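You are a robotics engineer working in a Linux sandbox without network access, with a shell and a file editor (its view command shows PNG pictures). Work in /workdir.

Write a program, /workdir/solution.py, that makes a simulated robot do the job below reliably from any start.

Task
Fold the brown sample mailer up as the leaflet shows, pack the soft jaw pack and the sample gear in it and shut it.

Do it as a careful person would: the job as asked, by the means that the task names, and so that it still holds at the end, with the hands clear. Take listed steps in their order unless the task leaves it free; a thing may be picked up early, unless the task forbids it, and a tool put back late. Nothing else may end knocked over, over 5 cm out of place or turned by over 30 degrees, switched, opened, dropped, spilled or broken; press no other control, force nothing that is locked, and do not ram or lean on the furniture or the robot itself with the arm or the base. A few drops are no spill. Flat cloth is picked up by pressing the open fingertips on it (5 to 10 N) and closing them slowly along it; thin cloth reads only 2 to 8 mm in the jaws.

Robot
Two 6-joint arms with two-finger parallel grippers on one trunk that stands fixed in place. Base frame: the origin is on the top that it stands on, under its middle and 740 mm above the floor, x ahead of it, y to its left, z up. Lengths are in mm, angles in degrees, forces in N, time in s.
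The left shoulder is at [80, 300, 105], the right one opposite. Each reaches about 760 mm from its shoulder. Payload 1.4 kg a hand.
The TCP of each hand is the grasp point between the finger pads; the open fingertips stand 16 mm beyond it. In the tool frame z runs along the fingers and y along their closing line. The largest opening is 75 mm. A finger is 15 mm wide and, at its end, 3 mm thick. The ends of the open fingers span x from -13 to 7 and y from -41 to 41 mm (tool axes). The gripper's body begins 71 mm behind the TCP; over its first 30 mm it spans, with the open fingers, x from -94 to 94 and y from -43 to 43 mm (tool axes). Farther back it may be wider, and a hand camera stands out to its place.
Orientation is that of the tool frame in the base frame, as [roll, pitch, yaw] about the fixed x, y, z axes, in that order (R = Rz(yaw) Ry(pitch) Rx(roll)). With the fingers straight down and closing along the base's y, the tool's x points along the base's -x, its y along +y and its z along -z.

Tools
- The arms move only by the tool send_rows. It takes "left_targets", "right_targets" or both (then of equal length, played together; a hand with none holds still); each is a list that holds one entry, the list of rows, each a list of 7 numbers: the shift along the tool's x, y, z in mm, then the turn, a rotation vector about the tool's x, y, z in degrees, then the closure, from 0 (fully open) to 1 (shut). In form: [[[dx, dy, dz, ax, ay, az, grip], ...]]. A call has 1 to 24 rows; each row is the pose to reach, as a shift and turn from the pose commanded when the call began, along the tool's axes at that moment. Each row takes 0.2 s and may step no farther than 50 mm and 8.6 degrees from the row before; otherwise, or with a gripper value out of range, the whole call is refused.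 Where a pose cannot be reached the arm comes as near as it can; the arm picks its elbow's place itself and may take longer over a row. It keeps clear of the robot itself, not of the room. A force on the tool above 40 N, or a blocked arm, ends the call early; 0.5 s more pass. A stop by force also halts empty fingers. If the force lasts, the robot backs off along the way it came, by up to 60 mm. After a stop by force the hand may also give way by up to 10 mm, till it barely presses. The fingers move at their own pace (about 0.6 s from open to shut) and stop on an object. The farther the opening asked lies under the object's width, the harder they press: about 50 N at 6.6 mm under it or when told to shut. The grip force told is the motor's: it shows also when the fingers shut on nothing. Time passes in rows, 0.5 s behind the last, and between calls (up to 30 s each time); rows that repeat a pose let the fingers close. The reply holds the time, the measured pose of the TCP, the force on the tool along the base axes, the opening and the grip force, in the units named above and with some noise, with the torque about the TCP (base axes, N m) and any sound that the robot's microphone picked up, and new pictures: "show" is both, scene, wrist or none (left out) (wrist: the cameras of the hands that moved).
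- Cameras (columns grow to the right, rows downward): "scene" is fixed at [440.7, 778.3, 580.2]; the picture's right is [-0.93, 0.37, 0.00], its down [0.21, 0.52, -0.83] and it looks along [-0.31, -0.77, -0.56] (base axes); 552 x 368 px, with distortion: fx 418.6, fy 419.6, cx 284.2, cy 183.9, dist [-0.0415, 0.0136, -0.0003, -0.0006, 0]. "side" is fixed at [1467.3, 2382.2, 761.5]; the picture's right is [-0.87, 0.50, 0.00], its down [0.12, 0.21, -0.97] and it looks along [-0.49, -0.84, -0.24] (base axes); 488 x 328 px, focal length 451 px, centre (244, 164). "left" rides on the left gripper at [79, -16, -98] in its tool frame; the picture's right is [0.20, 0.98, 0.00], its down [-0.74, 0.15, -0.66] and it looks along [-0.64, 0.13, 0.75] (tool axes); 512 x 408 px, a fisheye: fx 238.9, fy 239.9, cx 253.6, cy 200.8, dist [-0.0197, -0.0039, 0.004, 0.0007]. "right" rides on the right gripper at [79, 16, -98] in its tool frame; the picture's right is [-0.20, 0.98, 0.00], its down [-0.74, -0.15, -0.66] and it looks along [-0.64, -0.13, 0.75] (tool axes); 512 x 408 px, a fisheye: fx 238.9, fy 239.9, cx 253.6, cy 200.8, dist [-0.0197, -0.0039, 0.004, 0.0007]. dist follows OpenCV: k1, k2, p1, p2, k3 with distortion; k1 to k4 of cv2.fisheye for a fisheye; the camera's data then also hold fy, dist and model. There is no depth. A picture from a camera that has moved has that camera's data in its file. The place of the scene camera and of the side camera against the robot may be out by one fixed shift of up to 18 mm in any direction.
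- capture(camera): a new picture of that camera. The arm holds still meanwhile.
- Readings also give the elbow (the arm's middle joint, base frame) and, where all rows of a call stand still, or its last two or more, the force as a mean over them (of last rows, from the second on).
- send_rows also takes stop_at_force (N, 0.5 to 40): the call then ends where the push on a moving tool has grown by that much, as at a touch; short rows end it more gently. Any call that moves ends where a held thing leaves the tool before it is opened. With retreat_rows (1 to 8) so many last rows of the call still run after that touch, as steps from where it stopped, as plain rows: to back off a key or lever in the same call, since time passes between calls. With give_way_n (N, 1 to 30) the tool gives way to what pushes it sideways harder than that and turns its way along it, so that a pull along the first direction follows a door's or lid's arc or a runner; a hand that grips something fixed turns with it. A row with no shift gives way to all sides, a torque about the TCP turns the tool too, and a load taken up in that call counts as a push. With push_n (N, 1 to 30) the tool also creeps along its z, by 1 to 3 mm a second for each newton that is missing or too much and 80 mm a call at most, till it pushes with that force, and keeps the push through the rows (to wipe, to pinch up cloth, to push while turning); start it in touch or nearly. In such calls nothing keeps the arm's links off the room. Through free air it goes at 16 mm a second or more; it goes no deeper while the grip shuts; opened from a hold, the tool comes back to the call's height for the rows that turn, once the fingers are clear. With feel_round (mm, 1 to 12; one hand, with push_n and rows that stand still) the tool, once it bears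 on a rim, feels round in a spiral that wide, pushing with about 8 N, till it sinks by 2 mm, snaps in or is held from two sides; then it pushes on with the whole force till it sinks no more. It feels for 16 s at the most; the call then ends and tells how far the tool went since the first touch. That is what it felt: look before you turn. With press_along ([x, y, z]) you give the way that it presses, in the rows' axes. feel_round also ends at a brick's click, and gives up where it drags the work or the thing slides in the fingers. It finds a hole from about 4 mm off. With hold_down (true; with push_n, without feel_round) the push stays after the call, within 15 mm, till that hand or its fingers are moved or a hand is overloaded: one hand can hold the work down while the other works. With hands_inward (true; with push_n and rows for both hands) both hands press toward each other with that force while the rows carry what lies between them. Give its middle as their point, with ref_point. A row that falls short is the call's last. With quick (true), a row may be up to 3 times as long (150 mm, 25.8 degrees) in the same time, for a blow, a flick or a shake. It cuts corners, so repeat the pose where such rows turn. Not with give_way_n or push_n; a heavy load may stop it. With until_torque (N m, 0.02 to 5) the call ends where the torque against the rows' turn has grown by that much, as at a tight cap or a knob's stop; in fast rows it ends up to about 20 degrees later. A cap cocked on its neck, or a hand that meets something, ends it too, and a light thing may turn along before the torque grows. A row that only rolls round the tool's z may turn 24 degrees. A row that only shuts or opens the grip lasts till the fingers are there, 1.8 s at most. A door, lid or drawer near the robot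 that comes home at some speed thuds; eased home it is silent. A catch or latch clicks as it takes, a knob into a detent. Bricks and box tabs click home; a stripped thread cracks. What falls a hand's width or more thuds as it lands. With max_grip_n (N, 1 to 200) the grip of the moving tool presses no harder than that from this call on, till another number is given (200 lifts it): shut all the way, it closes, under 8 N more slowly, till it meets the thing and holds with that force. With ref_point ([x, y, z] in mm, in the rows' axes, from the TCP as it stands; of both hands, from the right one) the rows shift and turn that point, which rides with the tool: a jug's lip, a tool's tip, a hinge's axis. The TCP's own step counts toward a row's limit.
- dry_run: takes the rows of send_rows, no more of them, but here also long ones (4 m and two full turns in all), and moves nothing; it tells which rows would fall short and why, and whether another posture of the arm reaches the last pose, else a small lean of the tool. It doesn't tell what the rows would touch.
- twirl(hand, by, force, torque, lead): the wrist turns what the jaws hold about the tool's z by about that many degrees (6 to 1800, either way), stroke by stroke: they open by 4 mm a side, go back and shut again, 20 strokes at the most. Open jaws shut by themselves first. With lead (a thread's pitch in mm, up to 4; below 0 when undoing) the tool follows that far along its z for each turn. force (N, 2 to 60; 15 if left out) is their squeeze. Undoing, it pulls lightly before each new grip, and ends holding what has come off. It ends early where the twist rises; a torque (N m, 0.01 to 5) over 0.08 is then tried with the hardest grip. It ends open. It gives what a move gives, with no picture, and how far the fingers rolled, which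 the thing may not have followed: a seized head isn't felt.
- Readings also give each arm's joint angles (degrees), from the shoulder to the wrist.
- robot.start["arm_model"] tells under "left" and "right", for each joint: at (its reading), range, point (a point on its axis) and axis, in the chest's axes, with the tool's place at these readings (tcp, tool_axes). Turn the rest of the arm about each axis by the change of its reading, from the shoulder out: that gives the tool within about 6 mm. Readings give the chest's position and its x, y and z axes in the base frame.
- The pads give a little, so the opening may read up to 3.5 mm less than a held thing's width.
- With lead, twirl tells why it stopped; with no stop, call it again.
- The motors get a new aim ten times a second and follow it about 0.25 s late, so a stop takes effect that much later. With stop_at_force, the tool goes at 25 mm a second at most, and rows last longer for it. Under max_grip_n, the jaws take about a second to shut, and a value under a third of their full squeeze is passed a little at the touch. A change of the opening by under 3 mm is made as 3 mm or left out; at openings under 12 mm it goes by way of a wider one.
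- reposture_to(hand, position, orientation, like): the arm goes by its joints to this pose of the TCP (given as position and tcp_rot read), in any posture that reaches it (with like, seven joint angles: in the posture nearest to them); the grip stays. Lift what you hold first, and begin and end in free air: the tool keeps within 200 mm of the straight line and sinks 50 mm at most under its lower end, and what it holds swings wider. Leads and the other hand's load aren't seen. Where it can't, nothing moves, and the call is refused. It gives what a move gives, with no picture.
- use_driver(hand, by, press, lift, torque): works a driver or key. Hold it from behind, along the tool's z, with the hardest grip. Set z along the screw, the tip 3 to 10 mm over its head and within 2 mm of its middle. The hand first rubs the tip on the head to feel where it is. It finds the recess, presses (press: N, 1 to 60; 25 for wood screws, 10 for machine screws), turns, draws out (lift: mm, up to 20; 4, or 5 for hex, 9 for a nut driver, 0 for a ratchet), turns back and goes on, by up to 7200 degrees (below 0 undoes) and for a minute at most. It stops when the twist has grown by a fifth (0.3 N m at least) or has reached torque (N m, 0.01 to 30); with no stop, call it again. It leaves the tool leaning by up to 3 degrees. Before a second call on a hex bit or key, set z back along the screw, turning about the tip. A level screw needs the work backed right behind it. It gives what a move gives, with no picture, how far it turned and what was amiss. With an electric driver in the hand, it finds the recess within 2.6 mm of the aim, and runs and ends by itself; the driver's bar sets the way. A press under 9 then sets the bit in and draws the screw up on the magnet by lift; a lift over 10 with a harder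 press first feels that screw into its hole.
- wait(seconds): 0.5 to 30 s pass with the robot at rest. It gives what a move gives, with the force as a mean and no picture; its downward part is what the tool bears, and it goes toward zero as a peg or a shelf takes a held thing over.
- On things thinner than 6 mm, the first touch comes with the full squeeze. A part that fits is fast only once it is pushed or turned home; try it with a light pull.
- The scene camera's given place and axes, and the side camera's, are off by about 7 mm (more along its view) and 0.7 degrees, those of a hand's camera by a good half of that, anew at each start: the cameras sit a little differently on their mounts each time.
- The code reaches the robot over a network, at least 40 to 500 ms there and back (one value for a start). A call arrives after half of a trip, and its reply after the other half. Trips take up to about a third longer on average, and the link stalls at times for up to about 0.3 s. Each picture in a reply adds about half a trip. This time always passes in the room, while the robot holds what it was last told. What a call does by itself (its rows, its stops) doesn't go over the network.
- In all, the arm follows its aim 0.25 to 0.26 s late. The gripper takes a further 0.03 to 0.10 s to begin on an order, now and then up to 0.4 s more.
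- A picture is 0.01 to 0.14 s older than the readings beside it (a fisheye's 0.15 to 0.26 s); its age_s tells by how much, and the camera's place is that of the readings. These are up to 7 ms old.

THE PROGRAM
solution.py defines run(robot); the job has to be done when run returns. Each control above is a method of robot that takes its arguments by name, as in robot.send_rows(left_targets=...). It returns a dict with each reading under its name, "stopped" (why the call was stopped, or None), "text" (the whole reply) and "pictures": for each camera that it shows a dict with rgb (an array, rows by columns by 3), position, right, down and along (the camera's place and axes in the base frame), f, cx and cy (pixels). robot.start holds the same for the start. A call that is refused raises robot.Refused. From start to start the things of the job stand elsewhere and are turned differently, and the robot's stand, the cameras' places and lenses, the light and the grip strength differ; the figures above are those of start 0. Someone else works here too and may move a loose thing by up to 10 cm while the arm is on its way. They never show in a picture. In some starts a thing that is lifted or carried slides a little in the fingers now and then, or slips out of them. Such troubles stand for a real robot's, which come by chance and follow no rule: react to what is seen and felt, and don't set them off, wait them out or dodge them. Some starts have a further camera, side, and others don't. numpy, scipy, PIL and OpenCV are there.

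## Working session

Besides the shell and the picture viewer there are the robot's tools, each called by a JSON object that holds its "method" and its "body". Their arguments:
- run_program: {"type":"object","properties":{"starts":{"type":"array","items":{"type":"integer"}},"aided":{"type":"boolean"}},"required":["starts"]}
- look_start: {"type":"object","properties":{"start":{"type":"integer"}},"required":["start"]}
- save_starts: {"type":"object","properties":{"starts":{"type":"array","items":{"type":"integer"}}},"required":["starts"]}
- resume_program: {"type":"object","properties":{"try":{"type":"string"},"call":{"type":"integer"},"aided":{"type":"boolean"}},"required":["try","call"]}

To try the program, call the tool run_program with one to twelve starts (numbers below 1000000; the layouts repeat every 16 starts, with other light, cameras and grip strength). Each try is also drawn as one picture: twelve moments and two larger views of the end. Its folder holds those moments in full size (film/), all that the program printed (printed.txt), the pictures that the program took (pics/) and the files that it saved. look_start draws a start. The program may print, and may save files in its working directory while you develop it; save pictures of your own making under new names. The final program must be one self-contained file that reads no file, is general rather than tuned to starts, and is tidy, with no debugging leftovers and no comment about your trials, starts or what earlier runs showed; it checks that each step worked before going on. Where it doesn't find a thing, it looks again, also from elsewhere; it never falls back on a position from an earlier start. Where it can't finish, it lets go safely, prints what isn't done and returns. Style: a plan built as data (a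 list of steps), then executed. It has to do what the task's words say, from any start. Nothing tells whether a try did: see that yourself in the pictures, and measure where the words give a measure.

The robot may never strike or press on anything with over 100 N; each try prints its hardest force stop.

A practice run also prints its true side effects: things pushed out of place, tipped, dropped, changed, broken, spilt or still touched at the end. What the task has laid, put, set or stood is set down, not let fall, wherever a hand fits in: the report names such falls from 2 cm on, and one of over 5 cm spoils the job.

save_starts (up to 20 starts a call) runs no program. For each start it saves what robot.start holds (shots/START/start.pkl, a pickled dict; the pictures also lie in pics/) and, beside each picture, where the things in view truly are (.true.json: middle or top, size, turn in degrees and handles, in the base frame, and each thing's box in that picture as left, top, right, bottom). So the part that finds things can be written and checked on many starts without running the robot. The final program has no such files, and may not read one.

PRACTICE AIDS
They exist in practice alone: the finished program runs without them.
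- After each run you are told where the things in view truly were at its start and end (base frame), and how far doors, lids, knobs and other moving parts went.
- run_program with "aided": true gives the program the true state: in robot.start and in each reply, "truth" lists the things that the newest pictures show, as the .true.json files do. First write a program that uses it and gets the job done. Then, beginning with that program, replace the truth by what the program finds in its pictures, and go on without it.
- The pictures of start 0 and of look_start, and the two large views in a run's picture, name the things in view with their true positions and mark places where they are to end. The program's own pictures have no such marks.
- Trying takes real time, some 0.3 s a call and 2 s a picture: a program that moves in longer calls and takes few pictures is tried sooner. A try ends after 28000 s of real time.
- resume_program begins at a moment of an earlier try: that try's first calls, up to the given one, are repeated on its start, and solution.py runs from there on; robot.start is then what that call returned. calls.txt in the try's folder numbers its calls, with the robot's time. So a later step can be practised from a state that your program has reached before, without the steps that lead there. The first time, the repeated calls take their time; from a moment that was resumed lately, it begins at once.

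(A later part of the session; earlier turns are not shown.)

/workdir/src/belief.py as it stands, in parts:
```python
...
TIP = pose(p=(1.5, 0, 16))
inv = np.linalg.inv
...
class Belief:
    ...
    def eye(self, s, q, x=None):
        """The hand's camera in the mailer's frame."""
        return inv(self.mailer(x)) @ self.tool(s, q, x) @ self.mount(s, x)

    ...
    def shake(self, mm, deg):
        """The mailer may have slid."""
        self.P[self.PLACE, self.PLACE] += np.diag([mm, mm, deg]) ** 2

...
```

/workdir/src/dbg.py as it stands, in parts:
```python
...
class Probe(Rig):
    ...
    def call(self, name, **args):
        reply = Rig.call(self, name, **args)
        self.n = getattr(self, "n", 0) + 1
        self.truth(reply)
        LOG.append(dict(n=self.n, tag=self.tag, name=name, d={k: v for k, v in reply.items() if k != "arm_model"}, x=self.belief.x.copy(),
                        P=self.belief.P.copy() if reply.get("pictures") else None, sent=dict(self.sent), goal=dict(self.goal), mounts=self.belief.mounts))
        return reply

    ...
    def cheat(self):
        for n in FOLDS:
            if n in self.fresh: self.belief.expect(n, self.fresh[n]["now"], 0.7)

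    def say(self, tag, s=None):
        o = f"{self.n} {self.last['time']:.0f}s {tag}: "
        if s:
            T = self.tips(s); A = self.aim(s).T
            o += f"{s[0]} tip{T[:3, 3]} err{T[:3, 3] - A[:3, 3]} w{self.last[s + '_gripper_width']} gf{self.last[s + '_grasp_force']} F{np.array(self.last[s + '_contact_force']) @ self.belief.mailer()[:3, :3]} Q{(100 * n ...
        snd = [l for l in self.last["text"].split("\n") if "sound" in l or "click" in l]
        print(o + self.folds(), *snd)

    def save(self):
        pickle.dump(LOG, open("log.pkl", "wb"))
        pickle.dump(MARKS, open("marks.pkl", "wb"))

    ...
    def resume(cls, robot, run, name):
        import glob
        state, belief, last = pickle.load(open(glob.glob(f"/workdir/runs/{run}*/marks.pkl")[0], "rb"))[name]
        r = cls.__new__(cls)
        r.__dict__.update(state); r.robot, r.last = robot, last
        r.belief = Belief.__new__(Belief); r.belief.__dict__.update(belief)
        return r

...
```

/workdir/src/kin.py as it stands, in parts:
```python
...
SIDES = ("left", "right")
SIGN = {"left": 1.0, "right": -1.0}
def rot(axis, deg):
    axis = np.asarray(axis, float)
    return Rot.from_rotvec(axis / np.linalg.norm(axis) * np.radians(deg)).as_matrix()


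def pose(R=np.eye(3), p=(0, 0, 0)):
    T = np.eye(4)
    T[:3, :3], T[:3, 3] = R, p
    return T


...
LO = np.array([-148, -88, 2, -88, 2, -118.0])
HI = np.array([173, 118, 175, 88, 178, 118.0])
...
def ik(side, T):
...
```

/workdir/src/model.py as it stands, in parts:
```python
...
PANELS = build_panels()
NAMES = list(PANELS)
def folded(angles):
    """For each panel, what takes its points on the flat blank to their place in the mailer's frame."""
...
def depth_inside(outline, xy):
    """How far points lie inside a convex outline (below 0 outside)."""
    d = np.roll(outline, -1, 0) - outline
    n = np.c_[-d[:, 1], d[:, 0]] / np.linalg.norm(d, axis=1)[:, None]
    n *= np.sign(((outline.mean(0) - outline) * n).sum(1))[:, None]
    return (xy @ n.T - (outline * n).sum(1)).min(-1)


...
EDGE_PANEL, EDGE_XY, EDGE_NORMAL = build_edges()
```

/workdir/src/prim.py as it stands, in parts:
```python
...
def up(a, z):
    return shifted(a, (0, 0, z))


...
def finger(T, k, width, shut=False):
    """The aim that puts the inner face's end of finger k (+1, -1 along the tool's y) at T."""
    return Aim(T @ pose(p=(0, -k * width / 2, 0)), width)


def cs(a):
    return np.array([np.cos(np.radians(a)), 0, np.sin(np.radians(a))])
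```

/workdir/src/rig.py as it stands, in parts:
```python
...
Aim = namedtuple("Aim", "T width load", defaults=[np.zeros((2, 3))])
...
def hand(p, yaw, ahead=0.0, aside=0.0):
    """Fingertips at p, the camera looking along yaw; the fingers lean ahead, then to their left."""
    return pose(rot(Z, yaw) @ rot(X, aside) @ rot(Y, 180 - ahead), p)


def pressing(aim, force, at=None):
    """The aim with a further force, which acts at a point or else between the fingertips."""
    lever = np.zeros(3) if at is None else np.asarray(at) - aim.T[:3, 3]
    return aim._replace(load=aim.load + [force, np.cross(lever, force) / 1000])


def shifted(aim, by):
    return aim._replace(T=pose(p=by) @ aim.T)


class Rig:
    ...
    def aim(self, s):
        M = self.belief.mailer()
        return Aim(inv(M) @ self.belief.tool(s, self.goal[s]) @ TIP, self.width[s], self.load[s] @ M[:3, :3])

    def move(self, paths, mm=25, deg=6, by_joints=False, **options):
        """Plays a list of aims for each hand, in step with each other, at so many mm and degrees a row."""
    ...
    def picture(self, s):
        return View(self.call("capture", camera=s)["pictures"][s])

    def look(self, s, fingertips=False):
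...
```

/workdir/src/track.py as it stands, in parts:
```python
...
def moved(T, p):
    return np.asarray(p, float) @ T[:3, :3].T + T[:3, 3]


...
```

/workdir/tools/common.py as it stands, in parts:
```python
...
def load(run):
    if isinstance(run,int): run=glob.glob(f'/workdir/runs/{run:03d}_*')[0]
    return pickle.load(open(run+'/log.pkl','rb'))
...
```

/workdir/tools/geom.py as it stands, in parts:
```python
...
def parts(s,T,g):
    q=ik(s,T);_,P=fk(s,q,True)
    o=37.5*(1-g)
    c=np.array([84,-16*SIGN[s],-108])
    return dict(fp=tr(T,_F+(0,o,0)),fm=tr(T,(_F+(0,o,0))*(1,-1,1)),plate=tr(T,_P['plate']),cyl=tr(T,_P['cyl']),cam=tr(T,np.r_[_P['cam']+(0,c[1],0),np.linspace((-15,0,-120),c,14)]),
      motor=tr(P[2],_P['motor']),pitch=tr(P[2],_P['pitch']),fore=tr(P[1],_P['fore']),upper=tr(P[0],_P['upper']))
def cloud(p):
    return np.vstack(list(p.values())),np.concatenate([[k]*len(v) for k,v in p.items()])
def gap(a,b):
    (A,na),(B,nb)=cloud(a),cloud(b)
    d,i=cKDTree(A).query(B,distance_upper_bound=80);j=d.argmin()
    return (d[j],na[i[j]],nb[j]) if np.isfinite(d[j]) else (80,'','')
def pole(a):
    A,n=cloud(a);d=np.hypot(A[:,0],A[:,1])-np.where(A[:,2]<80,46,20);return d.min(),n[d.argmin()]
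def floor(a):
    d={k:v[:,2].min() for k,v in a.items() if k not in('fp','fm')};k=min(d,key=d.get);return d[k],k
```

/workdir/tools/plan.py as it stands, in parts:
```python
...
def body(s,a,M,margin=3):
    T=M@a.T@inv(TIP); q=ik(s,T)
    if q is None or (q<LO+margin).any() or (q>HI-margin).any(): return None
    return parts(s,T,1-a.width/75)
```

```bash
cd /workdir; cat tools/mock.py tools/geom.py tools/plan.py tools/show.py tools/common.py tools/mk.sh; ls start0/pics shots/0 shots/0/pics; python3 -c "
import json; d=json.load(open('shots/0/pics/000_scene.true.json'))
t=d if isinstance(d,list) else d.get('things',d)
for x in t[:40]: print(str(x)[:420])
"
```

```text
"""Kinematic mock: follows the rows exactly, reports joint limits and clearances. usage: mock.py start"""
exec(open('/workdir/tools/common.py').read()); exec(open('/workdir/tools/geom.py').read())
class Mock:
    class Refused(Exception): pass
    def __init__(s,n):
        s.start=pickle.load(open(f'/workdir/shots/{n}/start.pkl','rb'))
        s.start['truth']=json.load(open(f'/workdir/shots/{n}/pics/000_scene.true.json'))['things']
        s.T={h:from_rpy(s.start[h+'_position'],s.start[h+'_tcp_rot']) for h in SIDES}; s.g={h:0 for h in SIDES}; s.t=0; s.n=0
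    def rep(s):
        s.n+=1
        d=dict(s.start); d['time']=round(s.t,1)
        for h in SIDES:
            d[h+'_position']=list(s.T[h][:3,3]); d[h+'_tcp_rot']=list(rpy(s.T[h])); d[h+'_gripper_width']=75*(1-s.g[h]); d[h+'_joint angles']=list(np.insert(ik(h,s.T[h]),2,0))
        return d
    def reposture_to(s,hand,position,orientation,**k):
        s.T[hand]=from_rpy(position,orientation); return s.rep()
    def send_rows(s,left_targets=None,right_targets=None,**k):
        R={h:r[0] for h,r in (('left',left_targets),('right',right_targets)) if r}
        T0=dict(s.T); W={}
        def w(k,v,lim):
            if v[0]<lim and (k not in W or v[0]<W[k][0]): W[k]=(round(float(v[0])),*map(str,v[1:]))
        for i in range(len(next(iter(R.values())))):
            for h in R:
                r=R[h][i]; T=T0[h]@pose(Rot.from_rotvec(np.radians(r[3:6])).as_matrix(),r[:3]); s.g[h]=r[6]
                q=ik(h,T); assert q is not None,(h,T)
                m=np.minimum(q-LO,HI-q); w(h+' joint',(m.min(),m.argmin()+1),3); s.T[h]=T
            P={h:parts(h,s.T[h],s.g[h]) for h in SIDES}
            w('hands',gap(P['left'],P['right']),15)
            for h in R: w(h+' pole',pole(P[h]),15); w(h+' floor',floor(P[h]),12)
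            s.t+=.2
        s.t+=.5
        if W: sys.stderr.write(f'call {s.n+1}: {W}\n')
        return s.rep()
    def capture(s,camera): return s.rep()
    def wait(s,seconds): return s.rep()
    def dry_run(s,**k): return s.rep()
if __name__=='__main__':
    os.chdir('/tmp'); G={'__name__':'sol'}; exec(open('/workdir/solution.py').read(),G)
    if len(sys.argv)<3: G['print']=lambda *a,**k:None
    if 'Rig' in G:
        G['Rig'].look=lambda *a,**k:dict(score=1,x=np.zeros(22)); G['Rig'].picture=lambda s,*a,**k:s.call('capture',camera='left') and None
    m=Mock(int(sys.argv[1])); G['run'](m); print('mock done',m.n,'calls',round(m.t),'s')
from scipy.spatial import cKDTree
def box(x,y,z,st=6):
    return np.stack(np.meshgrid(*[np.linspace(a,b,max(2,int((b-a)/st)+1)) for a,b in (x,y,z)]),-1).reshape(-1,3)
def shell(x,y,z,st=6):
    g=box(x,y,z,st);lo,hi=g.min(0),g.max(0);return g[((g==lo)|(g==hi)).any(1)]
def cyl(a,b,r,st=8):
    a,b=np.array(a,float),np.array(b,float);u=(b-a)/np.linalg.norm(b-a);v=np.cross(u,[.3,.5,.8]);v/=np.linalg.norm(v);w=np.cross(u,v)
    return np.array([a+(b-a)*t+rr*(np.cos(p)*v+np.sin(p)*w) for t in np.linspace(0,1,int(np.linalg.norm(b-a)/st)+2) for rr in ((r,r*.66,r*.33) if t in(0,1) else (r,)) for p in np.linspace(0,6.28,20)])
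_F=np.array([(x,y,z) for z in np.linspace(-62,16,20) for x in np.linspace(np.interp(z,[-50,-40,-20,0,16],[-92,-62,-35,-17,-4]),7,12) for y in np.array([0,.5,1])*np.interp(z,[-50,-40,-20,0,16],[24,21,12,6,2.5])])
_P=dict(plate=shell((-94,7),(-45,45),(-86,-62)),cyl=cyl((-44,0,-86),(-44,0,-195),29),cam=shell((72,96),(-12,12),(-120,-96)),motor=cyl((-30,0,74),(-100,0,74),32),pitch=cyl((0,-35,0),(0,35,0),32),fore=cyl((-60,0,40),(-60,0,245),28,14),upper=cyl((0,0,0),(0,0,264),35,14))
tr=lambda F,p:p@F[:3,:3].T+F[:3,3]
def parts(s,T,g):
    q=ik(s,T);_,P=fk(s,q,True)
    o=37.5*(1-g)
    c=np.array([84,-16*SIGN[s],-108])
    return dict(fp=tr(T,_F+(0,o,0)),fm=tr(T,(_F+(0,o,0))*(1,-1,1)),plate=tr(T,_P['plate']),cyl=tr(T,_P['cyl']),cam=tr(T,np.r_[_P['cam']+(0,c[1],0),np.linspace((-15,0,-120),c,14)]),
      motor=tr(P[2],_P['motor']),pitch=tr(P[2],_P['pitch']),fore=tr(P[1],_P['fore']),upper=tr(P[0],_P['upper']))
def cloud(p):
    return np.vstack(list(p.values())),np.concatenate([[k]*len(v) for k,v in p.items()])
def gap(a,b):
    (A,na),(B,nb)=cloud(a),cloud(b)
    d,i=cKDTree(A).query(B,distance_upper_bound=80);j=d.argmin()
    return (d[j],na[i[j]],nb[j]) if np.isfinite(d[j]) else (80,'','')
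def pole(a):
    A,n=cloud(a);d=np.hypot(A[:,0],A[:,1])-np.where(A[:,2]<80,46,20);return d.min(),n[d.argmin()]
def floor(a):
    d={k:v[:,2].min() for k,v in a.items() if k not in('fp','fm')};k=min(d,key=d.get);return d[k],k
"""offline planning helpers"""
exec(open('/workdir/tools/common.py').read()); exec(open('/workdir/tools/geom.py').read())
exec(open('/workdir/src/rig.py').read()); exec(open('/workdir/src/prim.py').read())
import itertools
def body(s,a,M,margin=3):
    T=M@a.T@inv(TIP); q=ik(s,T)
    if q is None or (q<LO+margin).any() or (q>HI-margin).any(): return None
    return parts(s,T,1-a.width/75)
"""show.py RUN[_start] cols scale [crop=l,t,r,b] [ov] n n n : pictures of these calls from log.pkl -> pics/m.png"""
exec(open('/workdir/tools/common.py').read())
r=sys.argv[1]; run=glob.glob(f'/workdir/runs/{int(r.split("_")[0]):03d}_start'+(r.split('_')[1] if '_' in r else '*'))[0]
L={l['n']:l for l in load(run)}; cols,sc=int(sys.argv[2]),float(sys.argv[3]); A=sys.argv[4:]; crop=None; ov='ov' in A
for a in A:
    if a.startswith('crop='): crop=list(map(int,a[5:].split(',')))
ims=[]
for n in [int(a) for a in A if a.isdigit()]:
    for k,p in L[n]['d']['pictures'].items():
        im=cv2.resize(np.asarray(p['rgb'])[...,::-1],None,fx=sc,fy=sc,interpolation=cv2.INTER_CUBIC if sc>1 else cv2.INTER_AREA)
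        if ov and k in SIDES:
            l=L.get(n+1,L[n]); B=Belief(l['mounts']); B.x=l['x']; v=View(p); T=B.eye(k,ik(k,reading(L[n]['d'] if k+'_position' in L[n]['d'] else L[n-1]['d'],k)))
            m=match_edges(v,T,B.angles(),2.5); uv=v.project(edge_points(folded(B.angles()),T[:3,3])[0],T)
            for q,s,g in zip(uv,m['seen'],m['found']&(abs(m['offset'])<1.2)):
                if s: cv2.circle(im,tuple(int(round((u+.5)*sc-.5)) for u in q),1,(0,255,0) if g else (0,0,255),-1)
        c=crop or ([30,0,480,408] if k in SIDES else [0,0,552,368])
        im=im[int(c[1]*sc):int(c[3]*sc),int(c[0]*sc):int(c[2]*sc)].copy()
        cv2.putText(im,f'{n} {k}',(3,14),0,.5,(0,255,255),1); ims.append(im)
h=max(i.shape[0] for i in ims);w=max(i.shape[1] for i in ims)
W=np.zeros((h*((len(ims)+cols-1)//cols),w*cols,3),np.uint8)
for k,i in enumerate(ims): W[h*(k//cols):h*(k//cols)+i.shape[0],w*(k%cols):w*(k%cols)+i.shape[1]]=i
cv2.imwrite('/workdir/pics/m.png',W)
import sys, pickle, json, glob, os
for f in ('kin','cam','model','track','belief'): exec(open(f'/workdir/src/{f}.py').read())
np.set_printoptions(precision=1,suppress=True,linewidth=200)
def load(run):
    if isinstance(run,int): run=glob.glob(f'/workdir/runs/{run:03d}_*')[0]
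    return pickle.load(open(run+'/log.pkl','rb'))
def rectify(cam,F,x0,x1,y0,y1,s,T=None,grid=10):
    xs=np.arange(x0,x1,1/s);ys=np.arange(y0,y1,1/s)
    gx,gy=np.meshgrid(xs,ys)
    P=np.stack([gx,gy,0*gx],-1)@F[:3,:3].T+F[:3,3]
    uv=cam.project(P,T).astype(np.float32)
    im=cv2.remap(cam.rgb,uv[...,0],uv[...,1],cv2.INTER_CUBIC)[...,::-1].copy()
    if grid:
        ov=im.copy()
        for x in range(int(np.ceil(x0/grid))*grid,int(x1),grid):
            cv2.line(ov,(int((x-x0)*s),0),(int((x-x0)*s),im.shape[0]),(255,255,0) if x%(5*grid) else (0,0,255),1)
            if x%(2*grid)==0: cv2.putText(im,str(x),(int((x-x0)*s)+1,12),0,0.4,(255,0,0),1)
        for y in range(int(np.ceil(y0/grid))*grid,int(y1),grid):
            cv2.line(ov,(0,int((y-y0)*s)),(im.shape[1],int((y-y0)*s)),(255,255,0) if y%(5*grid) else (0,0,255),1)
            if y%(2*grid)==0: cv2.putText(im,str(y),(1,int((y-y0)*s)-1),0,0.4,(255,0,0),1)
        im=cv2.addWeighted(im,0.7,ov,0.3,0)
    return im
def reading(d,s): return from_rpy(d[s+'_position'],d[s+'_tcp_rot'])
def overlay(view,fit,scale=2):
    im=cv2.resize(view.rgb[...,::-1],None,fx=scale,fy=scale,interpolation=cv2.INTER_CUBIC)
    T,a=fit['state']; P=edge_points(folded(a),T[:3,3])[0]; uv=view.project(P,T)
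    for p,g,s in zip(uv,fit['good'],fit['seen']):
        if s: cv2.circle(im,tuple(int(round((v+.5)*scale-.5)) for v in p),1,(0,255,0) if g else (0,0,255),-1)
    return im
#!/bin/bash
# usage: mk.sh a b c -> solution.py from src/a.py src/b.py ...
cd /workdir; : > solution.py
for f in "$@"; do cat src/$f.py >> solution.py; printf '\n\n' >> solution.py; done
python3 -m py_compile solution.py
shots/0:
pics
start.pkl

shots/0/pics:
000_left.json
000_left.png
000_left.true.json
000_right.json
000_right.png
000_right.true.json
000_scene.json
000_scene.png
000_scene.true.json
000_side.json
000_side.png
000_side.true.json

start0/pics:
000_left.json
000_left.png
000_right.json
000_right.png
000_scene.json
000_scene.png
000_side.json
000_side.png
{'name': 'brown sample mailer', 'centre': [209.0, 88.0, 2.0], 'size': [196.0, 113.0, 3.0], 'yaw': 106.0, 'tilt': 0, 'foot_top_z': [0.0, 3.0], 'box': [224, 183, 317, 248]}
{'name': 'soft jaw pack', 'centre': [246.0, 379.0, 10.0], 'size': [85.0, 45.0, 20.0], 'yaw': -64.0, 'tilt': 0, 'foot_top_z': [0.0, 20.0], 'box': [279, 290, 336, 343]}
{'name': 'brown sample mailer inside', 'top': [206.0, 87.0, 3.0], 'size': [152.0, 86.0], 'yaw': 106.0}
{'name': 'sample gear', 'centre': [109.0, -145.0, 9.0], 'size': [52.0, 52.0, 18.0], 'yaw': -9.0, 'tilt': 0, 'foot_top_z': [0.0, 18.0], 'box': [265, 144, 285, 160]}
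{'name': 'thumb nut', 'centre': [315.0, -388.0, 7.0], 'size': [24.0, 24.0, 14.0], 'yaw': 90.0, 'tilt': 0, 'foot_top_z': [0.0, 14.0]}
{'name': 'brown sample mailer right front ear', 'centre': [258.0, 227.0, 2.0], 'handles': [[249.0, 245.0, 2.0]], 'moves': 'turns', 'axis': [0.96, 0.28, 0.0], 'pivot': [267.0, 204.0, 2.0], 'now': -0.0, 'shut_open': [90.0, 0.0], 'box': [250, 247, 288, 272]}
{'name': 'thumb nut', 'centre': [250.0, -388.0, 7.0], 'size': [24.0, 24.0, 14.0], 'yaw': 90.0, 'tilt': 0, 'foot_top_z': [0.0, 14.0]}
{'name': 'brown sample mailer front wall', 'centre': [293.0, 112.0, 2.0], 'moves': 'turns', 'axis': [0.28, -0.96, 0.0], 'pivot': [264.0, 104.0, 2.0], 'now': 0.0, 'shut_open': [90.0, 0.0], 'box': [201, 201, 274, 260]}
{'name': 'saddle clamp', 'centre': [255.0, -468.0, 8.0], 'size': [14.0, 48.0, 16.0], 'yaw': 97.0, 'tilt': 0, 'foot_top_z': [0.0, 16.0]}
{'name': 'brown sample mailer right wall top', 'centre': [164.0, 245.0, 2.0], 'moves': 'turns', 'axis': [0.96, 0.28, 0.0], 'pivot': [165.0, 241.0, 2.0], 'now': 0.0, 'shut_open': [90.0, 0.0], 'box': [295, 241, 339, 267]}
{'name': 'brown sample mailer right outer wall', 'centre': [173.0, 212.0, 2.0], 'moves': 'turns', 'axis': [0.96, 0.28, 0.0], 'pivot': [182.0, 183.0, 2.0], 'now': -0.0, 'shut_open': [90.0, 0.0], 'box': [275, 224, 339, 266]}
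{'name': 'ribbed hand grip', 'centre': [165.0, -379.0, 24.0], 'size': [40.0, 40.0, 22.0], 'yaw': 90.0, 'tilt': 87, 'foot_top_z': [3.0, 44.0], 'box': [227, 116, 239, 123]}
{'name': 'brown sample mailer left inner wall', 'centre': [264.0, -100.0, 2.0], 'handles': [[270.0, -122.0, 2.0]], 'moves': 'turns', 'axis': [-0.96, -0.28, 0.0], 'pivot': [256.0, -71.0, 2.0], 'now': 0.0, 'shut_open': [90.0, 0.0], 'box': [201, 162, 248, 184]}
{'name': 'brown sample mailer right inner wall', 'centre': [155.0, 276.0, 2.0], 'handles': [[149.0, 298.0, 2.0]], 'moves': 'turns', 'axis': [0.96, 0.28, 0.0], 'pivot': [163.0, 248.0, 2.0], 'now': 0.0, 'shut_open': [90.0, 0.0], 'box': [298, 243, 359, 285]}
{'name': 'knob holder', 'centre': [165.0, -378.0, 4.0], 'size': [40.0, 52.0, 8.0], 'yaw': 90.0, 'tilt': 0, 'foot_top_z': [0.0, 8.0], 'box': [223, 118, 242, 126]}
{'name': 'brown sample mailer left wall top', 'centre': [255.0, -68.0, 2.0], 'moves': 'turns', 'axis': [-0.96, -0.28, 0.0], 'pivot': [254.0, -65.0, 2.0], 'now': 0.0, 'shut_open': [90.0, 0.0]}
```

View /workdir/start0/pics/000_scene.png

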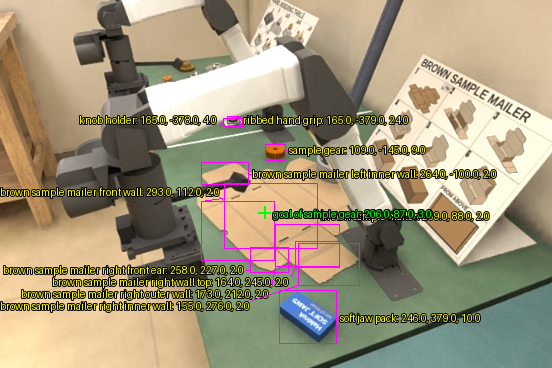

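```bash
cd /workdir; cat > src/e8.py <<'E'
def run(robot):
    r = Probe.resume(robot, "013", "lifted")
    try:
        H = Aim(hand((-45, 60, 3), -90, 30), 75); F = pose(p=(57, -55, 0))
        def P(a, f=0, R=None, over=10, n=4.5):
            p = np.interp(a, [60, 110], [60, 54]) * cs(a) + (0, 0, 1.5) + 1.5 * cs(a - 90); p[2] -= np.interp(a, [60, 110], [over, -2])
            A = finger(F @ hand(p, 90, 30), -1, 75)
            return pressing(A, f * cs(a + 90) - (f > 0) * np.interp(a, [20, 70], [n, 0]) * cs(a), moved(F, p))
        r.move({"left": [up(H, 40)], "right": [shifted(P(20), (15, 0, 50))]}, by_joints=True)
        r.move({"left": [up(H, 5), H, pressing(H, (0, 0, -18))]}, mm=10)
        rest = 18
        for top, hold in ((128, 5), (128, 10), (128, 20), (128, 30), (128, 60), (128, 90)):
            r.move({"right": [shifted(P(rest - 3), (15, 0, 40)), shifted(P(rest - 3), (12, 0, 0))]}, mm=20)
            r.move({"right": [P(rest, 0.1)] * 2 + [P(a, 1.5 + a / 45 - rest / 40) for a in np.arange(rest, top, 10)] + [P(top, 1.5 + top / 45 - rest / 40)]}, mm=10)
            t = r.last["time"]
            r.picture("left"); r.say(f"top {top}", "right")
            while hold > 0:
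                r.call("wait", seconds=min(hold, 30)); hold -= 30
            r.picture("left"); r.say(f"held {r.last['time'] - t:.1f}", "right")
            r.move({"right": [P(a) for a in np.arange(top, max(rest, top * .45) - 10, -12)]}, mm=20)
            r.move({"right": [shifted(r.aim("right"), (15, 0, 0)), shifted(r.aim("right"), (15, 0, 50))]})
            r.picture("left"); r.say("rest"); r.cheat()
            rest = r.fresh["front"]["now"]
            r.belief.shake(3, 1); f = r.look("right")
        def B(a, f):
            p = 52 * cs(a) + (0, 0, 1.5) + 1.5 * cs(a + 90)
            return pressing(finger(F @ hand(p, 90, 30), 1, 75), f * cs(a - 90), moved(F, p))
        for low in (75, 60, 45):
            r.move({"right": [shifted(B(rest, 0), (-12, 0, 40)), shifted(B(rest, 0), (-12, 0, 0))]}, mm=20)
            r.move({"right": [B(a, (rest - a) / 25) for a in np.linspace(rest, low, 5)]}, mm=10)
            r.picture("left"); r.say(f"low {low}", "right")
            r.move({"right": [shifted(B(rest, 0), (-12, 0, 0)), shifted(B(rest, 0), (-12, 0, 40))]}, mm=20)
            r.picture("left"); r.say("rest"); rest = r.fresh["front"]["now"]
    finally:
        r.save()
E
tools/mk.sh kin cam model track belief rig dbg prim e8
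python3 - <<'E'
exec(open('/workdir/tools/plan.py').read())
# reach of a vertical tool near the shoulder
for z in (10,60,120):
  for yaw in (0,90,180):
    ok=[d for d in range(40,560,10) if body('left',Aim(hand((60+d,300,z),yaw),75),np.eye(4)) is not None]
    print(z,yaw,ok[:1],ok[-1:])
E
```

```text
10 0 [40] [450]
10 90 [40] [500]
10 180 [] []
60 0 [40] [420]
60 90 [60] [460]
60 180 [] []
120 0 [100] [340]
120 90 [140] [390]
120 180 [] []
```

{"method": "resume_program", "body": {"try": "013_start3", "call": 26, "aided": true}}

```text
start 3: the program ran to its end; ended at 323 s after 74 calls; force stops 0; side effects: sample box is still touched; sample box back is still touched; picture: runs/016_start3/film.png
truly, at the start (base frame, mm): brown sample mailer middle [214.0, -4.0, 2.0], turned 85.0 degrees; soft jaw pack middle [326.0, 276.0, 10.0], turned 1.0 degrees; brown sample mailer inside top [210.0, -4.0, 3.0], turned 85.0 degrees; sample gear middle [291.0, -317.0, 9.0], turned 124.0 degrees; brown sample mailer right inner wall middle [232.0, 191.0, 2.0], turned to 0.0 degrees (shut 90.0, open 0.0); brown sample mailer left front ear middle [288.0, -131.0, 2.0], turned to -0.0 degrees (shut 90.0, open 0.0); thumb nut middle [315.0, -488.0, 7.0], turned 90.0 degrees; brown sample mailer right front ear middle [310.0, 107.0, 2.0], turned to -0.0 degrees (shut 90.0, open 0.0); brown sample mailer right wall top middle [229.0, 158.0, 2.0], turned to 0.0 degrees (shut 90.0, open 0.0); brown sample mailer left inner wall middle [196.0, -199.0, 2.0], turned to 0.0 degrees (shut 90.0, open 0.0); thumb nut middle [250.0, -488.0, 7.0], turned 90.0 degrees; brown sample mailer left wall top middle [199.0, -166.0, 2.0], turned to 0.0 degrees (shut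 90.0, open 0.0); brown sample mailer right outer wall middle [226.0, 124.0, 2.0], turned to -0.0 degrees (shut 90.0, open 0.0); brown sample mailer left outer wall middle [202.0, -132.0, 2.0], turned to -0.0 degrees (shut 90.0, open 0.0); knurled work stop middle [210.0, 485.0, 7.0], turned 90.0 degrees; ribbed hand grip middle [165.0, -479.0, 24.0], turned 90.0 degrees
truly, at the end (base frame, mm): brown sample mailer middle [209.0, -7.0, 2.0], turned 83.0 degrees; soft jaw pack middle [326.0, 276.0, 10.0], turned 1.0 degrees; brown sample mailer inside top [205.0, -6.0, 3.0], turned 83.0 degrees; sample gear middle [291.0, -317.0, 9.0], turned 124.0 degrees; brown sample mailer right back ear middle [139.0, 122.0, 2.0], turned to 0.2 degrees (shut 90.0, open 0.0); brown sample mailer right outer wall middle [225.0, 121.0, 2.0], turned to 0.0 degrees (shut 90.0, open 0.0); brown sample mailer back wall middle [123.0, 4.0, 2.0], turned to -0.0 degrees (shut 90.0, open 0.0); brown sample mailer left front ear middle [266.0, -134.0, 26.0], turned to 0.0 degrees (shut 90.0, open 0.0); brown sample mailer front wall middle [281.0, -15.0, 27.0], turned to 58.8 degrees (shut 90.0, open 0.0); brown sample mailer right wall top middle [229.0, 155.0, 2.0], turned to -0.0 degrees (shut 90.0, open 0.0); brown sample mailer right front ear middle [295.0, 104.0, 26.0], turned to 0.0 degrees (shut 90.0, open 0.0); brown sample mailer right lid wing middle [50.0, 122.0, 2.0], turned to 0.1 degrees (shut 90.0, open 0.0); brown sample mailer right inner wall middle [233.0, 188.0, 2.0], turned to -0.0 degrees (shut 90.0, open 0.0); brown sample mailer lid middle [38.0, 14.0, 2.0], turned to 0.0 degrees (shut 90.0, open 0.0); brown sample mailer left outer wall middle [194.0, -135.0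, 2.0], turned to -0.0 degrees (shut 90.0, open 0.0); brown sample mailer left wall top middle [190.0, -169.0, 2.0], turned to -0.0 degrees (shut 90.0, open 0.0)
truly, parts that move: brown sample mailer right inner wall turns from 90 (shut) to 0 (open) degrees: 0 at the start, 0 to 0 on the way, -0 at the end; brown sample mailer left front ear turns from 90 (shut) to 0 (open) degrees: -0 at the start, -0 to -0 on the way, 0 at the end; brown sample mailer right front ear turns from 90 (shut) to 0 (open) degrees: -0 at the start, -0 to -0 on the way, 0 at the end; brown sample mailer right wall top turns from 90 (shut) to 0 (open) degrees: 0 at the start, 0 to 0 on the way, -0 at the end; brown sample mailer left inner wall turns from 90 (shut) to 0 (open) degrees: 0 at the start, 0 to 0 on the way, -0 at the end; brown sample mailer left wall top turns from 90 (shut) to 0 (open) degrees: 0 at the start, 0 to 0 on the way, -0 at the end; brown sample mailer right outer wall turns from 90 (shut) to 0 (open) degrees: -0 at the start, -0 to 0.1 on the way, 0 at the end; brown sample mailer left outer wall turns from 90 (shut) to 0 (open) degrees: -0 at the start, -0 to 0.1 on the way, -0 at the end
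.9] Q[ 2 -9 -1] M[210.0, -6.0, 2.0] -7.0 t0 front=125
33 50s held 5.7: r tip[-12.3 -59.3  44. ] err[ 0.2 -4.3 -3. ] w75.0 gf0.1 F[3.3 0.2 0.8] Q[ -1 -13   2] M[210.0, -6.0, 2.0] -7.0 t0 front=125
36 53s rest: M[210.0, -6.0, 2.0] -7.0 t0 front=72
40 58s top 128: r tip[-10.3 -56.8  46. ] err[ 2.3 -1.8 -1. ] w75.0 gf0.0 F[ 4.2  0.8 -0.9] Q[-1 -2  6] M[210.0, -6.0, 2.0] -7.0 t0 front=123
42 69s held 10.7: r tip[-10.5 -57.   45.7] err[ 2.1 -2.  -1.3] w75.0 gf0.1 F[3.  0.3 1.7] Q[  2 -10  -1] M[210.0, -6.0, 2.0] -7.0 t0 front=123
45 72s rest: M[210.0, -6.0, 2.0] -7.0 t0 front=72
49 77s top 128: r tip[-10.8 -56.8  45.8] err[ 1.8 -1.8 -1.2] w75.0 gf0.2 F[4.  0.8 1.5] Q[-3 -4  0] M[210.0, -6.0, 2.0] -7.0 t0 front=124
51 97s held 20.7: r tip[-11.2 -56.8  45.6] err[ 1.4 -1.8 -1.4] w75.0 gf0.0 F[ 3.4 -0.1  2. ] Q[ -5 -12   4] M[210.0, -6.0, 2.0] -7.0 t0 front=124
54 100s rest: M[210.0, -6.0, 2.0] -7.0 t0 front=73
58 105s top 128: r tip[-10.8 -56.3  46.5] err[ 1.8 -1.3 -0.5] w75.0 gf0.1 F[3.6 0.2 0.4] Q[ 2 -5  3] M[210.0, -6.0, 2.0] -7.0 t0 front=124
60 136s held 30.6: r tip[-11.2 -56.7  46.4] err[ 1.4 -1.7 -0.5] w75.0 gf0.1 F[ 2.2 -1.   1.8] Q[ -1 -10   3] M[210.0, -6.0, 2.0] -7.0 t0 front=124
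63 139s rest: M[210.0, -6.0, 2.0] -7.0 t0 front=73
67 144s top 128: r tip[-11.3 -56.7  46.3] err[ 1.3 -1.7 -0.7] w75.0 gf0.1 F[ 1.9 -1.5  0.6] Q[ 5 -9  2] M[210.0, -6.0, 2.0] -7.0 t0 front=124
70 205s held 61.2: r tip[-11.8 -57.1  46.3] err[ 0.8 -2.1 -0.7] w75.0 gf0.0 F[ 2.2 -1.1  1.9] Q[  1 -14   2] M[210.0, -6.0, 2.0] -7.0 t0 front=125
73 208s rest: M[210.0, -6.0, 2.0] -7.0 t0 front=74
77 213s top 128: r tip[-11.  -57.2  47. ] err[ 1.6 -2.2 -0. ] w75.0 gf0.3 F[3.  0.1 0.7] Q[-2 -2  3] M[210.0, -6.0, 2.0] -7.0 t0 front=124
81 305s held 91.9: r tip[-12.2 -57.3  46.2] err[ 0.4 -2.3 -0.7] w75.0 gf0.0 F[ 2.9 -0.4  1.2] Q[  4 -13  -3] M[209.0, -7.0, 2.0] -7.0 t0 front=125
84 308s rest: M[209.0, -7.0, 2.0] -7.0 t0 front=74
88 312s low 75: r tip[106.8 -54.7  51.9] err[ 0.3  0.3 -0.2] w75.0 gf0.0 F[ 0.   0.5 -0.1] Q[-4  3  0] M[209.0, -7.0, 2.0] -7.0 t0 front=71
90 313s rest: M[209.0, -7.0, 2.0] -7.0 t0 front=71
93 316s low 60: r tip[118.6 -55.1  47.1] err[-0.6 -0.1 -0.1] w75.0 gf0.1 F[-1.9 -1.3  1. ] Q[5 1 1] M[209.0, -7.0, 2.0] -7.0 t0 front=58
95 318s rest: M[209.0, -7.0, 2.0] -7.0 t0 front=59
98 321s low 45: r tip[128.  -54.7  39.8] err[-2.2  0.3  0.4] w75.0 gf0.1 F[-1.9 -0.1  0.6] Q[-6  1 -1] M[209.0, -7.0, 2.0] -7.0 t0 front=45
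100 323s rest: M[209.0, -7.0, 2.0] -7.0 t0 front=59
```

```bash
cd /workdir; cut -c1-200 runs/015_start3/printed.txt | tail -22
```

```text
31 44s top 100: r tip[  8.1 -60.1  51. ] err[-3.3 -5.1 -4.8] w75.0 gf0.1 F[ 5.1 -0.4 -1.1] Q[-2 -6  1] M[209.0, -6.0, 2.0] -7.0 t0 front=99
34 47s rest: M[209.0, -6.0, 2.0] -7.0 t0 front=48
0.7932960893854749 [223.   -8.   -6.4]
38 52s top 100: r tip[  7.5 -61.8  50.3] err[-3.9 -6.8 -5.4] w75.0 gf0.4 F[ 4.5 -0.6 -0.9] Q[ 1 -3  1] M[209.0, -6.0, 2.0] -7.0 t0 front=100
40 68s top 100: r tip[  7.  -61.9  50.3] err[-4.4 -6.9 -5.4] w75.0 gf0.2 F[ 4.3 -1.1 -0.2] Q[ 1 -3  2] M[209.0, -6.0, 2.0] -7.0 t0 front=101
43 71s rest: M[209.0, -6.0, 2.0] -7.0 t0 front=59
0.7863013698630137 [222.4  -8.7  -6.6]
47 76s top 100: r tip[  5.7 -59.6  51.4] err[-5.7 -4.6 -4.3] w75.0 gf0.6 F[ 2.6  0.8 -0.7] Q[ 1 -8  5] M[209.0, -6.0, 2.0] -7.0 t0 front=104
50 79s rest: M[209.0, -6.0, 2.0] -7.0 t0 front=59
0.7650273224043715 [222.9  -8.6  -6.7]
54 84s top 150: r tip[-18.2 -57.6  34.2] err[ 8.3 -2.6  2.4] w75.0 gf0.1 F[ 3.3 -1.8  7.1] Q[ -1 -36 -11] M[209.0, -6.0, 2.0] -7.0 t0 front=137 lfe=-5 rfe=-5
57 88s rest: M[209.0, -6.0, 2.0] -7.0 t0 front=71 lfe=-1 rfe=-1
0.8392857142857143 [222.1  -7.9  -6.7]
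61 94s top 172: r tip[-10.6 -52.   19.8] err[23.1  3.   7.3] w75.0 gf0.2 F[ 3.4 -0.8 11.4] Q[ -3 -57 -10] M[209.0, -6.0, 2.0] -7.0 t0 front=142 lfe=-14 rfe=-14
64 98s rest: M[209.0, -6.0, 2.0] -7.0 t0 front=78 lfe=-1 rfe=-1
0.8384615384615385 [222.8  -8.5  -6.9]
68 103s top 175: r tip[-10.8 -55.2  15.4] err[23.3 -0.2  5.7] w75.0 gf0.1 F[ 2.1 -3.  16.2] Q[  0 -77 -13] M[209.0, -6.0, 2.0] -7.0 t0 front=144 lfe=-19 rfe=-19
70 114s top 175: r tip[-11.1 -55.4  14.4] err[23.  -0.4  4.7] w75.0 gf0.2 F[ 2.2 -2.3 16.4] Q[ -1 -75 -10] M[209.0, -6.0, 2.0] -7.0 t0 front=146 lfe=-26 rfe=-26
73 118s rest: M[209.0, -6.0, 2.0] -7.0 t0 front=87 lfe=-12 rfe=-12
0.8627450980392157 [222.5  -8.3  -6.7]
76 139s later: M[209.0, -6.0, 2.0] -7.0 t0 front=87 lfe=-12 rfe=-12
```

```bash
cd /workdir; cat >> tools/plan.py <<'E'
def place(x,y,yaw): return pose(rot(Z,yaw),(x,y,0))
def card_gap(P,M,angles,skip=()):
    """least distance of body points to the card: (fingers, rest), each (mm, part, panel)"""
    A,n=cloud(P); keep=A[:,2]<300; A,n=A[keep],n[keep]; F=folded(angles); fing=(n=='fp')|(n=='fm'); best=[(99,'',''),(99,'','')]
    for name in NAMES:
        p=moved(inv(M@F[name]),A); dz=abs(p[:,2]-1.5)-1.5; near=dz<60
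        if not near.any(): continue
        d=np.full(len(A),99.); d[near]=np.hypot(np.maximum(dz[near],0),np.maximum(-depth_inside(PANELS[name][3],p[near,:2]),0))
        for k,m in enumerate((fing,~fing)):
            if k==0 and name in skip: continue
            if m.any() and d[m].min()<best[k][0]: best[k]=(round(float(d[m].min()),1),str(n[m][d[m].argmin()]),name)
    return best
def own_base(P):
    A,n=cloud({k:v for k,v in P.items() if k not in('upper','fore')}); d=np.minimum(*[np.hypot(np.maximum(np.hypot(A[:,0]-60,A[:,1]-g*300)-45,0),np.maximum(A[:,2]-140,0)) for g in(1,-1)]); return d.min()
def self_gap(P):
    return gap({k:P[k] for k in('fp','fm','plate','cam')},{k:P[k] for k in('upper','fore')})[0]
def qof(s,a,M):
    return ik(s,M@a.T@inv(TIP))
def margin(s,a,M):
    q=qof(s,a,M)
    if q is None: return -99
    m=np.minimum(q-LO,HI-q); m[4]-=15; m[2]-=20
    return m.min()
def card_pole(M,angles):
    F=folded(angles); A=np.vstack([moved(M@F[n],np.c_[EDGE_XY[EDGE_PANEL==i],np.zeros((EDGE_PANEL==i).sum())]) for i,n in enumerate(NAMES) if i])
    return (np.hypot(A[:,0],A[:,1])-np.where(A[:,2]<80,46,20)).min()
def report(aims,angles,M,skip=()):
    o=[];B={}
    for s,a in aims.items():
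        q=qof(s,a,M)
        if q is None: o.append(f'{s[0]}: unreachable'); continue
        P=B[s]=parts(s,M@a.T@inv(TIP),1-a.width/75); c=card_gap(P,M,angles,skip)
        o.append(f"{s[0]} q{q.round().astype(int)} m{margin(s,a,M):.0f} fl{floor(P)[0]:.0f} po{pole(P)[0]:.0f} ob{own_base(P):.0f} sg{self_gap(P):.0f} F{c[0][0]}:{c[0][2]} B{c[1][0]}:{c[1][1]}/{c[1][2]}")
    if len(B)==2: g=gap(B['left'],B['right']); o.append(f'hh{g[0]:.0f} {g[1]}/{g[2]}')
    return ' | '.join(o)
def score(aims,angles,M,skip=(),fing=False):
    """least of all margins (mm or deg)"""
    m=min(margin(s,a,M) for s,a in aims.items())
    if m<3: return m-50
    B={s:parts(s,M@a.T@inv(TIP),1-a.width/75) for s,a in aims.items()}
    for P in B.values():
        c=card_gap(P,M,angles,skip); m=min(m,floor(P)[0],pole(P)[0],own_base(P),self_gap(P),c[1][0],c[0][0]*3 if fing else 99)
    if len(B)==2: m=min(m,gap(B['left'],B['right'])[0]-8)
    return m
E
cat > /tmp/s1.py <<'E'
exec(open('/workdir/tools/plan.py').read())
def grip(ang,beta,flip,p=(-182,112)):
    z=np.array([np.cos(np.radians(beta)),-np.sin(np.radians(beta)),0]); y=Z*flip
    return Aim(folded(ang)['left wing']@pose(np.c_[np.cross(y,z),y,z],(*p,1.5)),6)
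keys=[(0,45),(20,30),(45,15),(70,5),(100,0),(133,0)]
res=[]
for x,y,yaw,beta,flip in itertools.product((290,315,340),(-120,-60,0,60),(-30,-15,0,15,30,45),(30,45,60,75,90),(1,-1)):
    M=place(x,y,yaw); A=[{'front':80,'back':t,'left wing':f} for t,f in keys]
    if min(card_pole(M,{'back':t}) for t in (0,10,20,30))<5: continue
    G=[grip(a,beta,flip) for a in A]
    if min(margin('left',g,M) for g in G)<4: continue
    res.append((min(score({'left':g},a,M) for g,a in zip(G,A)),x,y,yaw,beta,flip))
res.sort(reverse=True)
for r in res[:25]: print(np.round(r))
_,x,y,yaw,beta,flip=res[0]
for t,f in keys:
    a={'front':80,'back':t,'left wing':f}; print(t,report({'left':grip(a,beta,flip)},a,place(x,y,yaw),['left wing']))
E
time python3 /tmp/s1.py
```

```text
[-18. 340. -60.  30.  60.   1.]
[ -19.  340. -120.   45.   60.    1.]
[ -19.  315. -120.   30.   60.    1.]
[ -19.  290. -120.   30.   60.    1.]
[ -19.  340. -120.   30.   60.    1.]
[-21. 340.  60.  45.  45.   1.]
[-21. 340. -60.  30.  45.   1.]
[ -21.  340. -120.   30.   45.    1.]
[ -21.  315. -120.   30.   45.    1.]
[ -21.  290. -120.   30.   45.    1.]
[ -23.  340. -120.   15.   45.    1.]
[ -27.  315. -120.   15.   45.    1.]
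[-31. 315. -60.  30.  45.   1.]
[-33. 315. -60.  30.  60.   1.]
[-36. 290. -60.  30.  45.   1.]
[-39. 340.   0.  15.  45.   1.]
[ -41.  315. -120.   15.   60.    1.]
[-43. 340.  60.  30.  45.   1.]
[-43. 290. -60.  30.  60.   1.]
[ -44.  340. -120.   15.   30.    1.]
[ -44.  315. -120.   15.   30.    1.]
[ -44.  290. -120.   15.   30.    1.]
[ -44.  340. -120.   15.   60.    1.]
[-44. 315.  60.  45.  45.   1.]
[-44. 315. -60.  15.  45.   1.]
0 l q[105  28 113  32 142 -36] m21 fl1 po-17 ob120 sg80 F21.3:lid B36.8:plate/left wing
20 l q[103   8 129  13 138 -34] m25 fl64 po-18 ob151 sg80 F21.6:lid B36.8:plate/left wing
45 l q[ 95 -11 139   4 130 -23] m16 fl83 po-17 ob138 sg80 F21.9:lid B36.8:plate/left wing
70 l q[ 79 -25 142   5 112 -10] m13 fl90 po67 ob131 sg80 F22.2:lid B36.8:plate/left wing
100 l q[ 46 -27 142   6  73   2] m13 fl89 po174 ob130 sg80 F22.3:lid B36.8:plate/left wing
133 l q[ 19  -4 139  -5  34  12] m16 fl77 po228 ob140 sg80 F22.3:lid B36.8:plate/left wing
real	0m3.179s
user	0m3.198s
sys	0m0.064s
```

```bash
cd /workdir; cat > /tmp/s1.py <<'E'
exec(open('/workdir/tools/plan.py').read())
def grip(ang,beta,flip,p=(-182,112)):
    z=np.array([np.cos(np.radians(beta)),-np.sin(np.radians(beta)),0]); y=Z*flip
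    return Aim(folded(ang)['left wing']@pose(np.c_[np.cross(y,z),y,z],(*p,1.5)),6)
keys=[(0,48),(20,30),(45,15),(70,5),(100,0),(133,0)]
res=[]
for x,y,yaw in itertools.product((230,260,290,315,340),(-180,-120,-60,0,60,120,180),(-60,-45,-30,-15,0,15,30,45,60,75,90)):
  M=place(x,y,yaw); A=[{'front':80,'back':t,'left wing':f} for t,f in keys]
  if min(card_pole(M,{'back':t}) for t in (0,10,20,30))<5: continue
  for beta,flip in itertools.product((30,45,60,75,90,105),(1,-1)):
    G=[grip(a,beta,flip) for a in A]
    if min(margin('left',g,M) for g in G)<4: continue
    res.append((min(score({'left':g},a,M) for g,a in zip(G,A)),x,y,yaw,beta,flip))
res.sort(reverse=True)
for r in res[:25]: print(np.round(r))
_,x,y,yaw,beta,flip=res[0]
for t,f in keys:
    a={'front':80,'back':t,'left wing':f}; print(t,report({'left':grip(a,beta,flip)},a,place(x,y,yaw),['left wing']))
for beta in (75,90):
  for t,f in keys:
    a={'front':80,'back':t,'left wing':f}; print(t,report({'left':grip(a,beta,1)},a,place(340,0,20),['left wing']))
E
time python3 /tmp/s1.py
```

```text
[-11. 315. 180.  45.  60.   1.]
[ -17.  340. -180.   15.   60.    1.]
[ -18.  230. -180.   15.   60.    1.]
[ -18.  260. -180.   15.   60.    1.]
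[ -18.  315. -180.   30.   75.    1.]
[ -18.  230. -180.   30.   60.    1.]
[ -18.  290. -180.   15.   75.    1.]
[ -18.  315. -180.   30.   60.    1.]
[ -18.  340. -180.   30.   60.    1.]
[ -19.  315. -180.   15.   60.    1.]
[ -19.  340. -120.   45.   60.    1.]
[ -19.  290. -180.   30.   60.    1.]
[ -19.  260. -180.   30.   60.    1.]
[ -19.  315. -120.   30.   60.    1.]
[ -19.  340. -180.   30.   75.    1.]
[ -19.  290. -120.   30.   60.    1.]
[ -19.  315. -180.   15.   75.    1.]
[ -19.  260. -180.   15.   75.    1.]
[-19. 340. -60.  30.  45.   1.]
[ -19.  340. -120.   30.   45.    1.]
[ -19.  340. -180.   15.   45.    1.]
[ -19.  315. -120.   30.   45.    1.]
[ -19.  315. -180.   15.   45.    1.]
[ -19.  290. -180.   15.   45.    1.]
[ -19.  260. -180.   15.   45.    1.]
0 l q[117  13 135  57 135   4] m20 fl5 po-11 ob30 sg18 F21.2:lid B36.8:plate/left wing
20 l q[122  -8 143  60 143  22] m12 fl64 po30 ob0 sg1 F21.6:lid B36.8:plate/left wing
45 l q[123 -35 147  70 149  40] m8 fl83 po87 ob0 sg1 F21.9:lid B36.8:plate/left wing
70 l q[108 -69 147  70 144  29] m8 fl73 po145 ob0 sg2 F22.2:lid B36.8:plate/left wing
100 l q[-33 -49 142  75  30 -65] m13 fl79 po168 ob0 sg2 F22.3:lid B36.8:plate/left wing
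133 l q[-40   3 129  84  27 -82] m4 fl77 po267 ob41 sg33 F22.3:lid B36.8:plate/left wing
0 l q[104 -12 154  10 125 -59] m1 fl28 po-21 ob105 sg80 F22.6:lid B41.4:plate/left wing
20 l q[ 98 -39 166   1 117 -56] m-11 fl61 po34 ob49 sg80 F22.9:lid B41.4:plate/left wing
45 l q[ 78 -61 169   4  98 -44] m-14 fl56 po75 ob42 sg80 F23.2:lid B41.4:plate/left wing
70 l q[ 46 -61 165   3  68 -27] m-10 fl56 po134 ob60 sg80 F23.5:lid B41.4:plate/left wing
100 l q[ 16 -36 156  -5  36 -11] m-1 fl64 po231 ob91 sg80 F23.6:lid B41.4:plate/left wing
133 l q[  2   0 142  -9  16   1] m-1 fl50 po255 ob125 sg80 F23.6:lid B41.4:plate/left wing
0 l q[ 94 -27 161   6 106 -72] m-6 fl48 po3 ob72 sg80 F24.0:lid B50.8:plate/left wing
20 l q[ 81 -55 174  -1  90 -67] m-19 fl54 po67 ob21 sg80 F24.3:lid B50.8:plate/left wing
45 l q[ 57 -72 178  -4  67 -49] m-23 fl29 po105 ob3 sg80 F24.7:lid B33.8:cam/left inner
70 l q[ 34 -63 179 -23  49 -21] m-24 fl25 po152 ob0 sg80 F24.9:lid B31.1:cam/left inner
100 l q[ 12 -28 174 -56  32  10] m-19 fl32 po217 ob17 sg80 F25.0:lid B29.6:cam/left inner
133 l q[  1  12 162 -84  21  43] m-7 fl27 po238 ob84 sg64 F25.0:lid B23.5:cam/left inner
real	0m6.911s
user	0m7.090s
sys	0m0.024s
```

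```bash
cd /workdir; nproc; cat > /tmp/s1.py <<'E'
exec(open('/workdir/tools/plan.py').read())
from multiprocessing import Pool
def grip(F,name,g,beta,flip):
    p=(-182,112*g) if 'wing' in name else (-90,120*g)
    z=np.array([np.cos(np.radians(beta)),-g*np.sin(np.radians(beta)),0]); y=Z*flip
    return Aim(F[name]@pose(np.c_[np.cross(y,z),y,z],(*p,1.5)),6)
V=[]
for flap,side,phi in itertools.product(('wing','back ear'),SIDES,(45,65)):
    name=f'{side} {flap}'; A=[{'front':80,'back':t,name:f*phi} for t,f in [(0,1),(30,.8),(60,.4),(100,0)]]
    for beta,flip in itertools.product((15,30,45,60,75,90,105),(1,-1)):
        G=[grip(folded(a),name,SIGN[side],beta,flip) for a in A]
        V.append((name,phi,beta,flip,A,G))
def job(k):
    x,y,yaw=k; M=place(x,y,yaw); res=[]
    if min(card_pole(M,{'back':t}) for t in (0,15,30))<5: return res
    for name,phi,beta,flip,A,G in V:
        if any(margin('left',g,M)<6 for g in G): continue
        sc=99
        for g,a in zip(G,A):
            sc=min(sc,score({'left':g},a,M))
            if sc<5: break
        if sc>=5: res.append((round(sc),x,y,yaw,name,phi,beta,flip))
    return res
res=sum(Pool(4).map(job,list(itertools.product((220,260,300,340),(-120,-60,0,60,120),range(-180,180,20)))),[])
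res.sort(reverse=True); print(len(res))
import collections
seen=collections.Counter()
for r in res:
    k=(r[3],r[4],r[5])
    if not seen[k] : print(r)
    seen[k]+=1
E
time python3 /tmp/s1.py | head -60
```

```text
2
39
(23, 340, -120, -120, 'right wing', 65, 60, -1)
(20, 340, -120, -140, 'right wing', 65, 60, -1)
(13, 260, -120, -180, 'right wing', 45, 75, -1)
(12, 220, -120, -160, 'right wing', 65, 60, -1)
(10, 340, -120, -80, 'right back ear', 65, 45, 1)
(9, 340, 60, -100, 'right wing', 65, 60, -1)
(9, 340, -120, -20, 'left back ear', 65, 45, -1)
(9, 340, -120, -100, 'right back ear', 65, 45, 1)
(9, 340, -120, -160, 'right wing', 45, 75, -1)
(8, 340, -120, -20, 'left wing', 65, 60, -1)
(8, 340, -120, -80, 'right back ear', 45, 45, 1)
(8, 220, 0, 0, 'left wing', 65, 60, 1)
(5, 340, 60, 60, 'left wing', 65, 60, 1)
real	0m3.813s
user	0m6.790s
sys	0m0.117s
```

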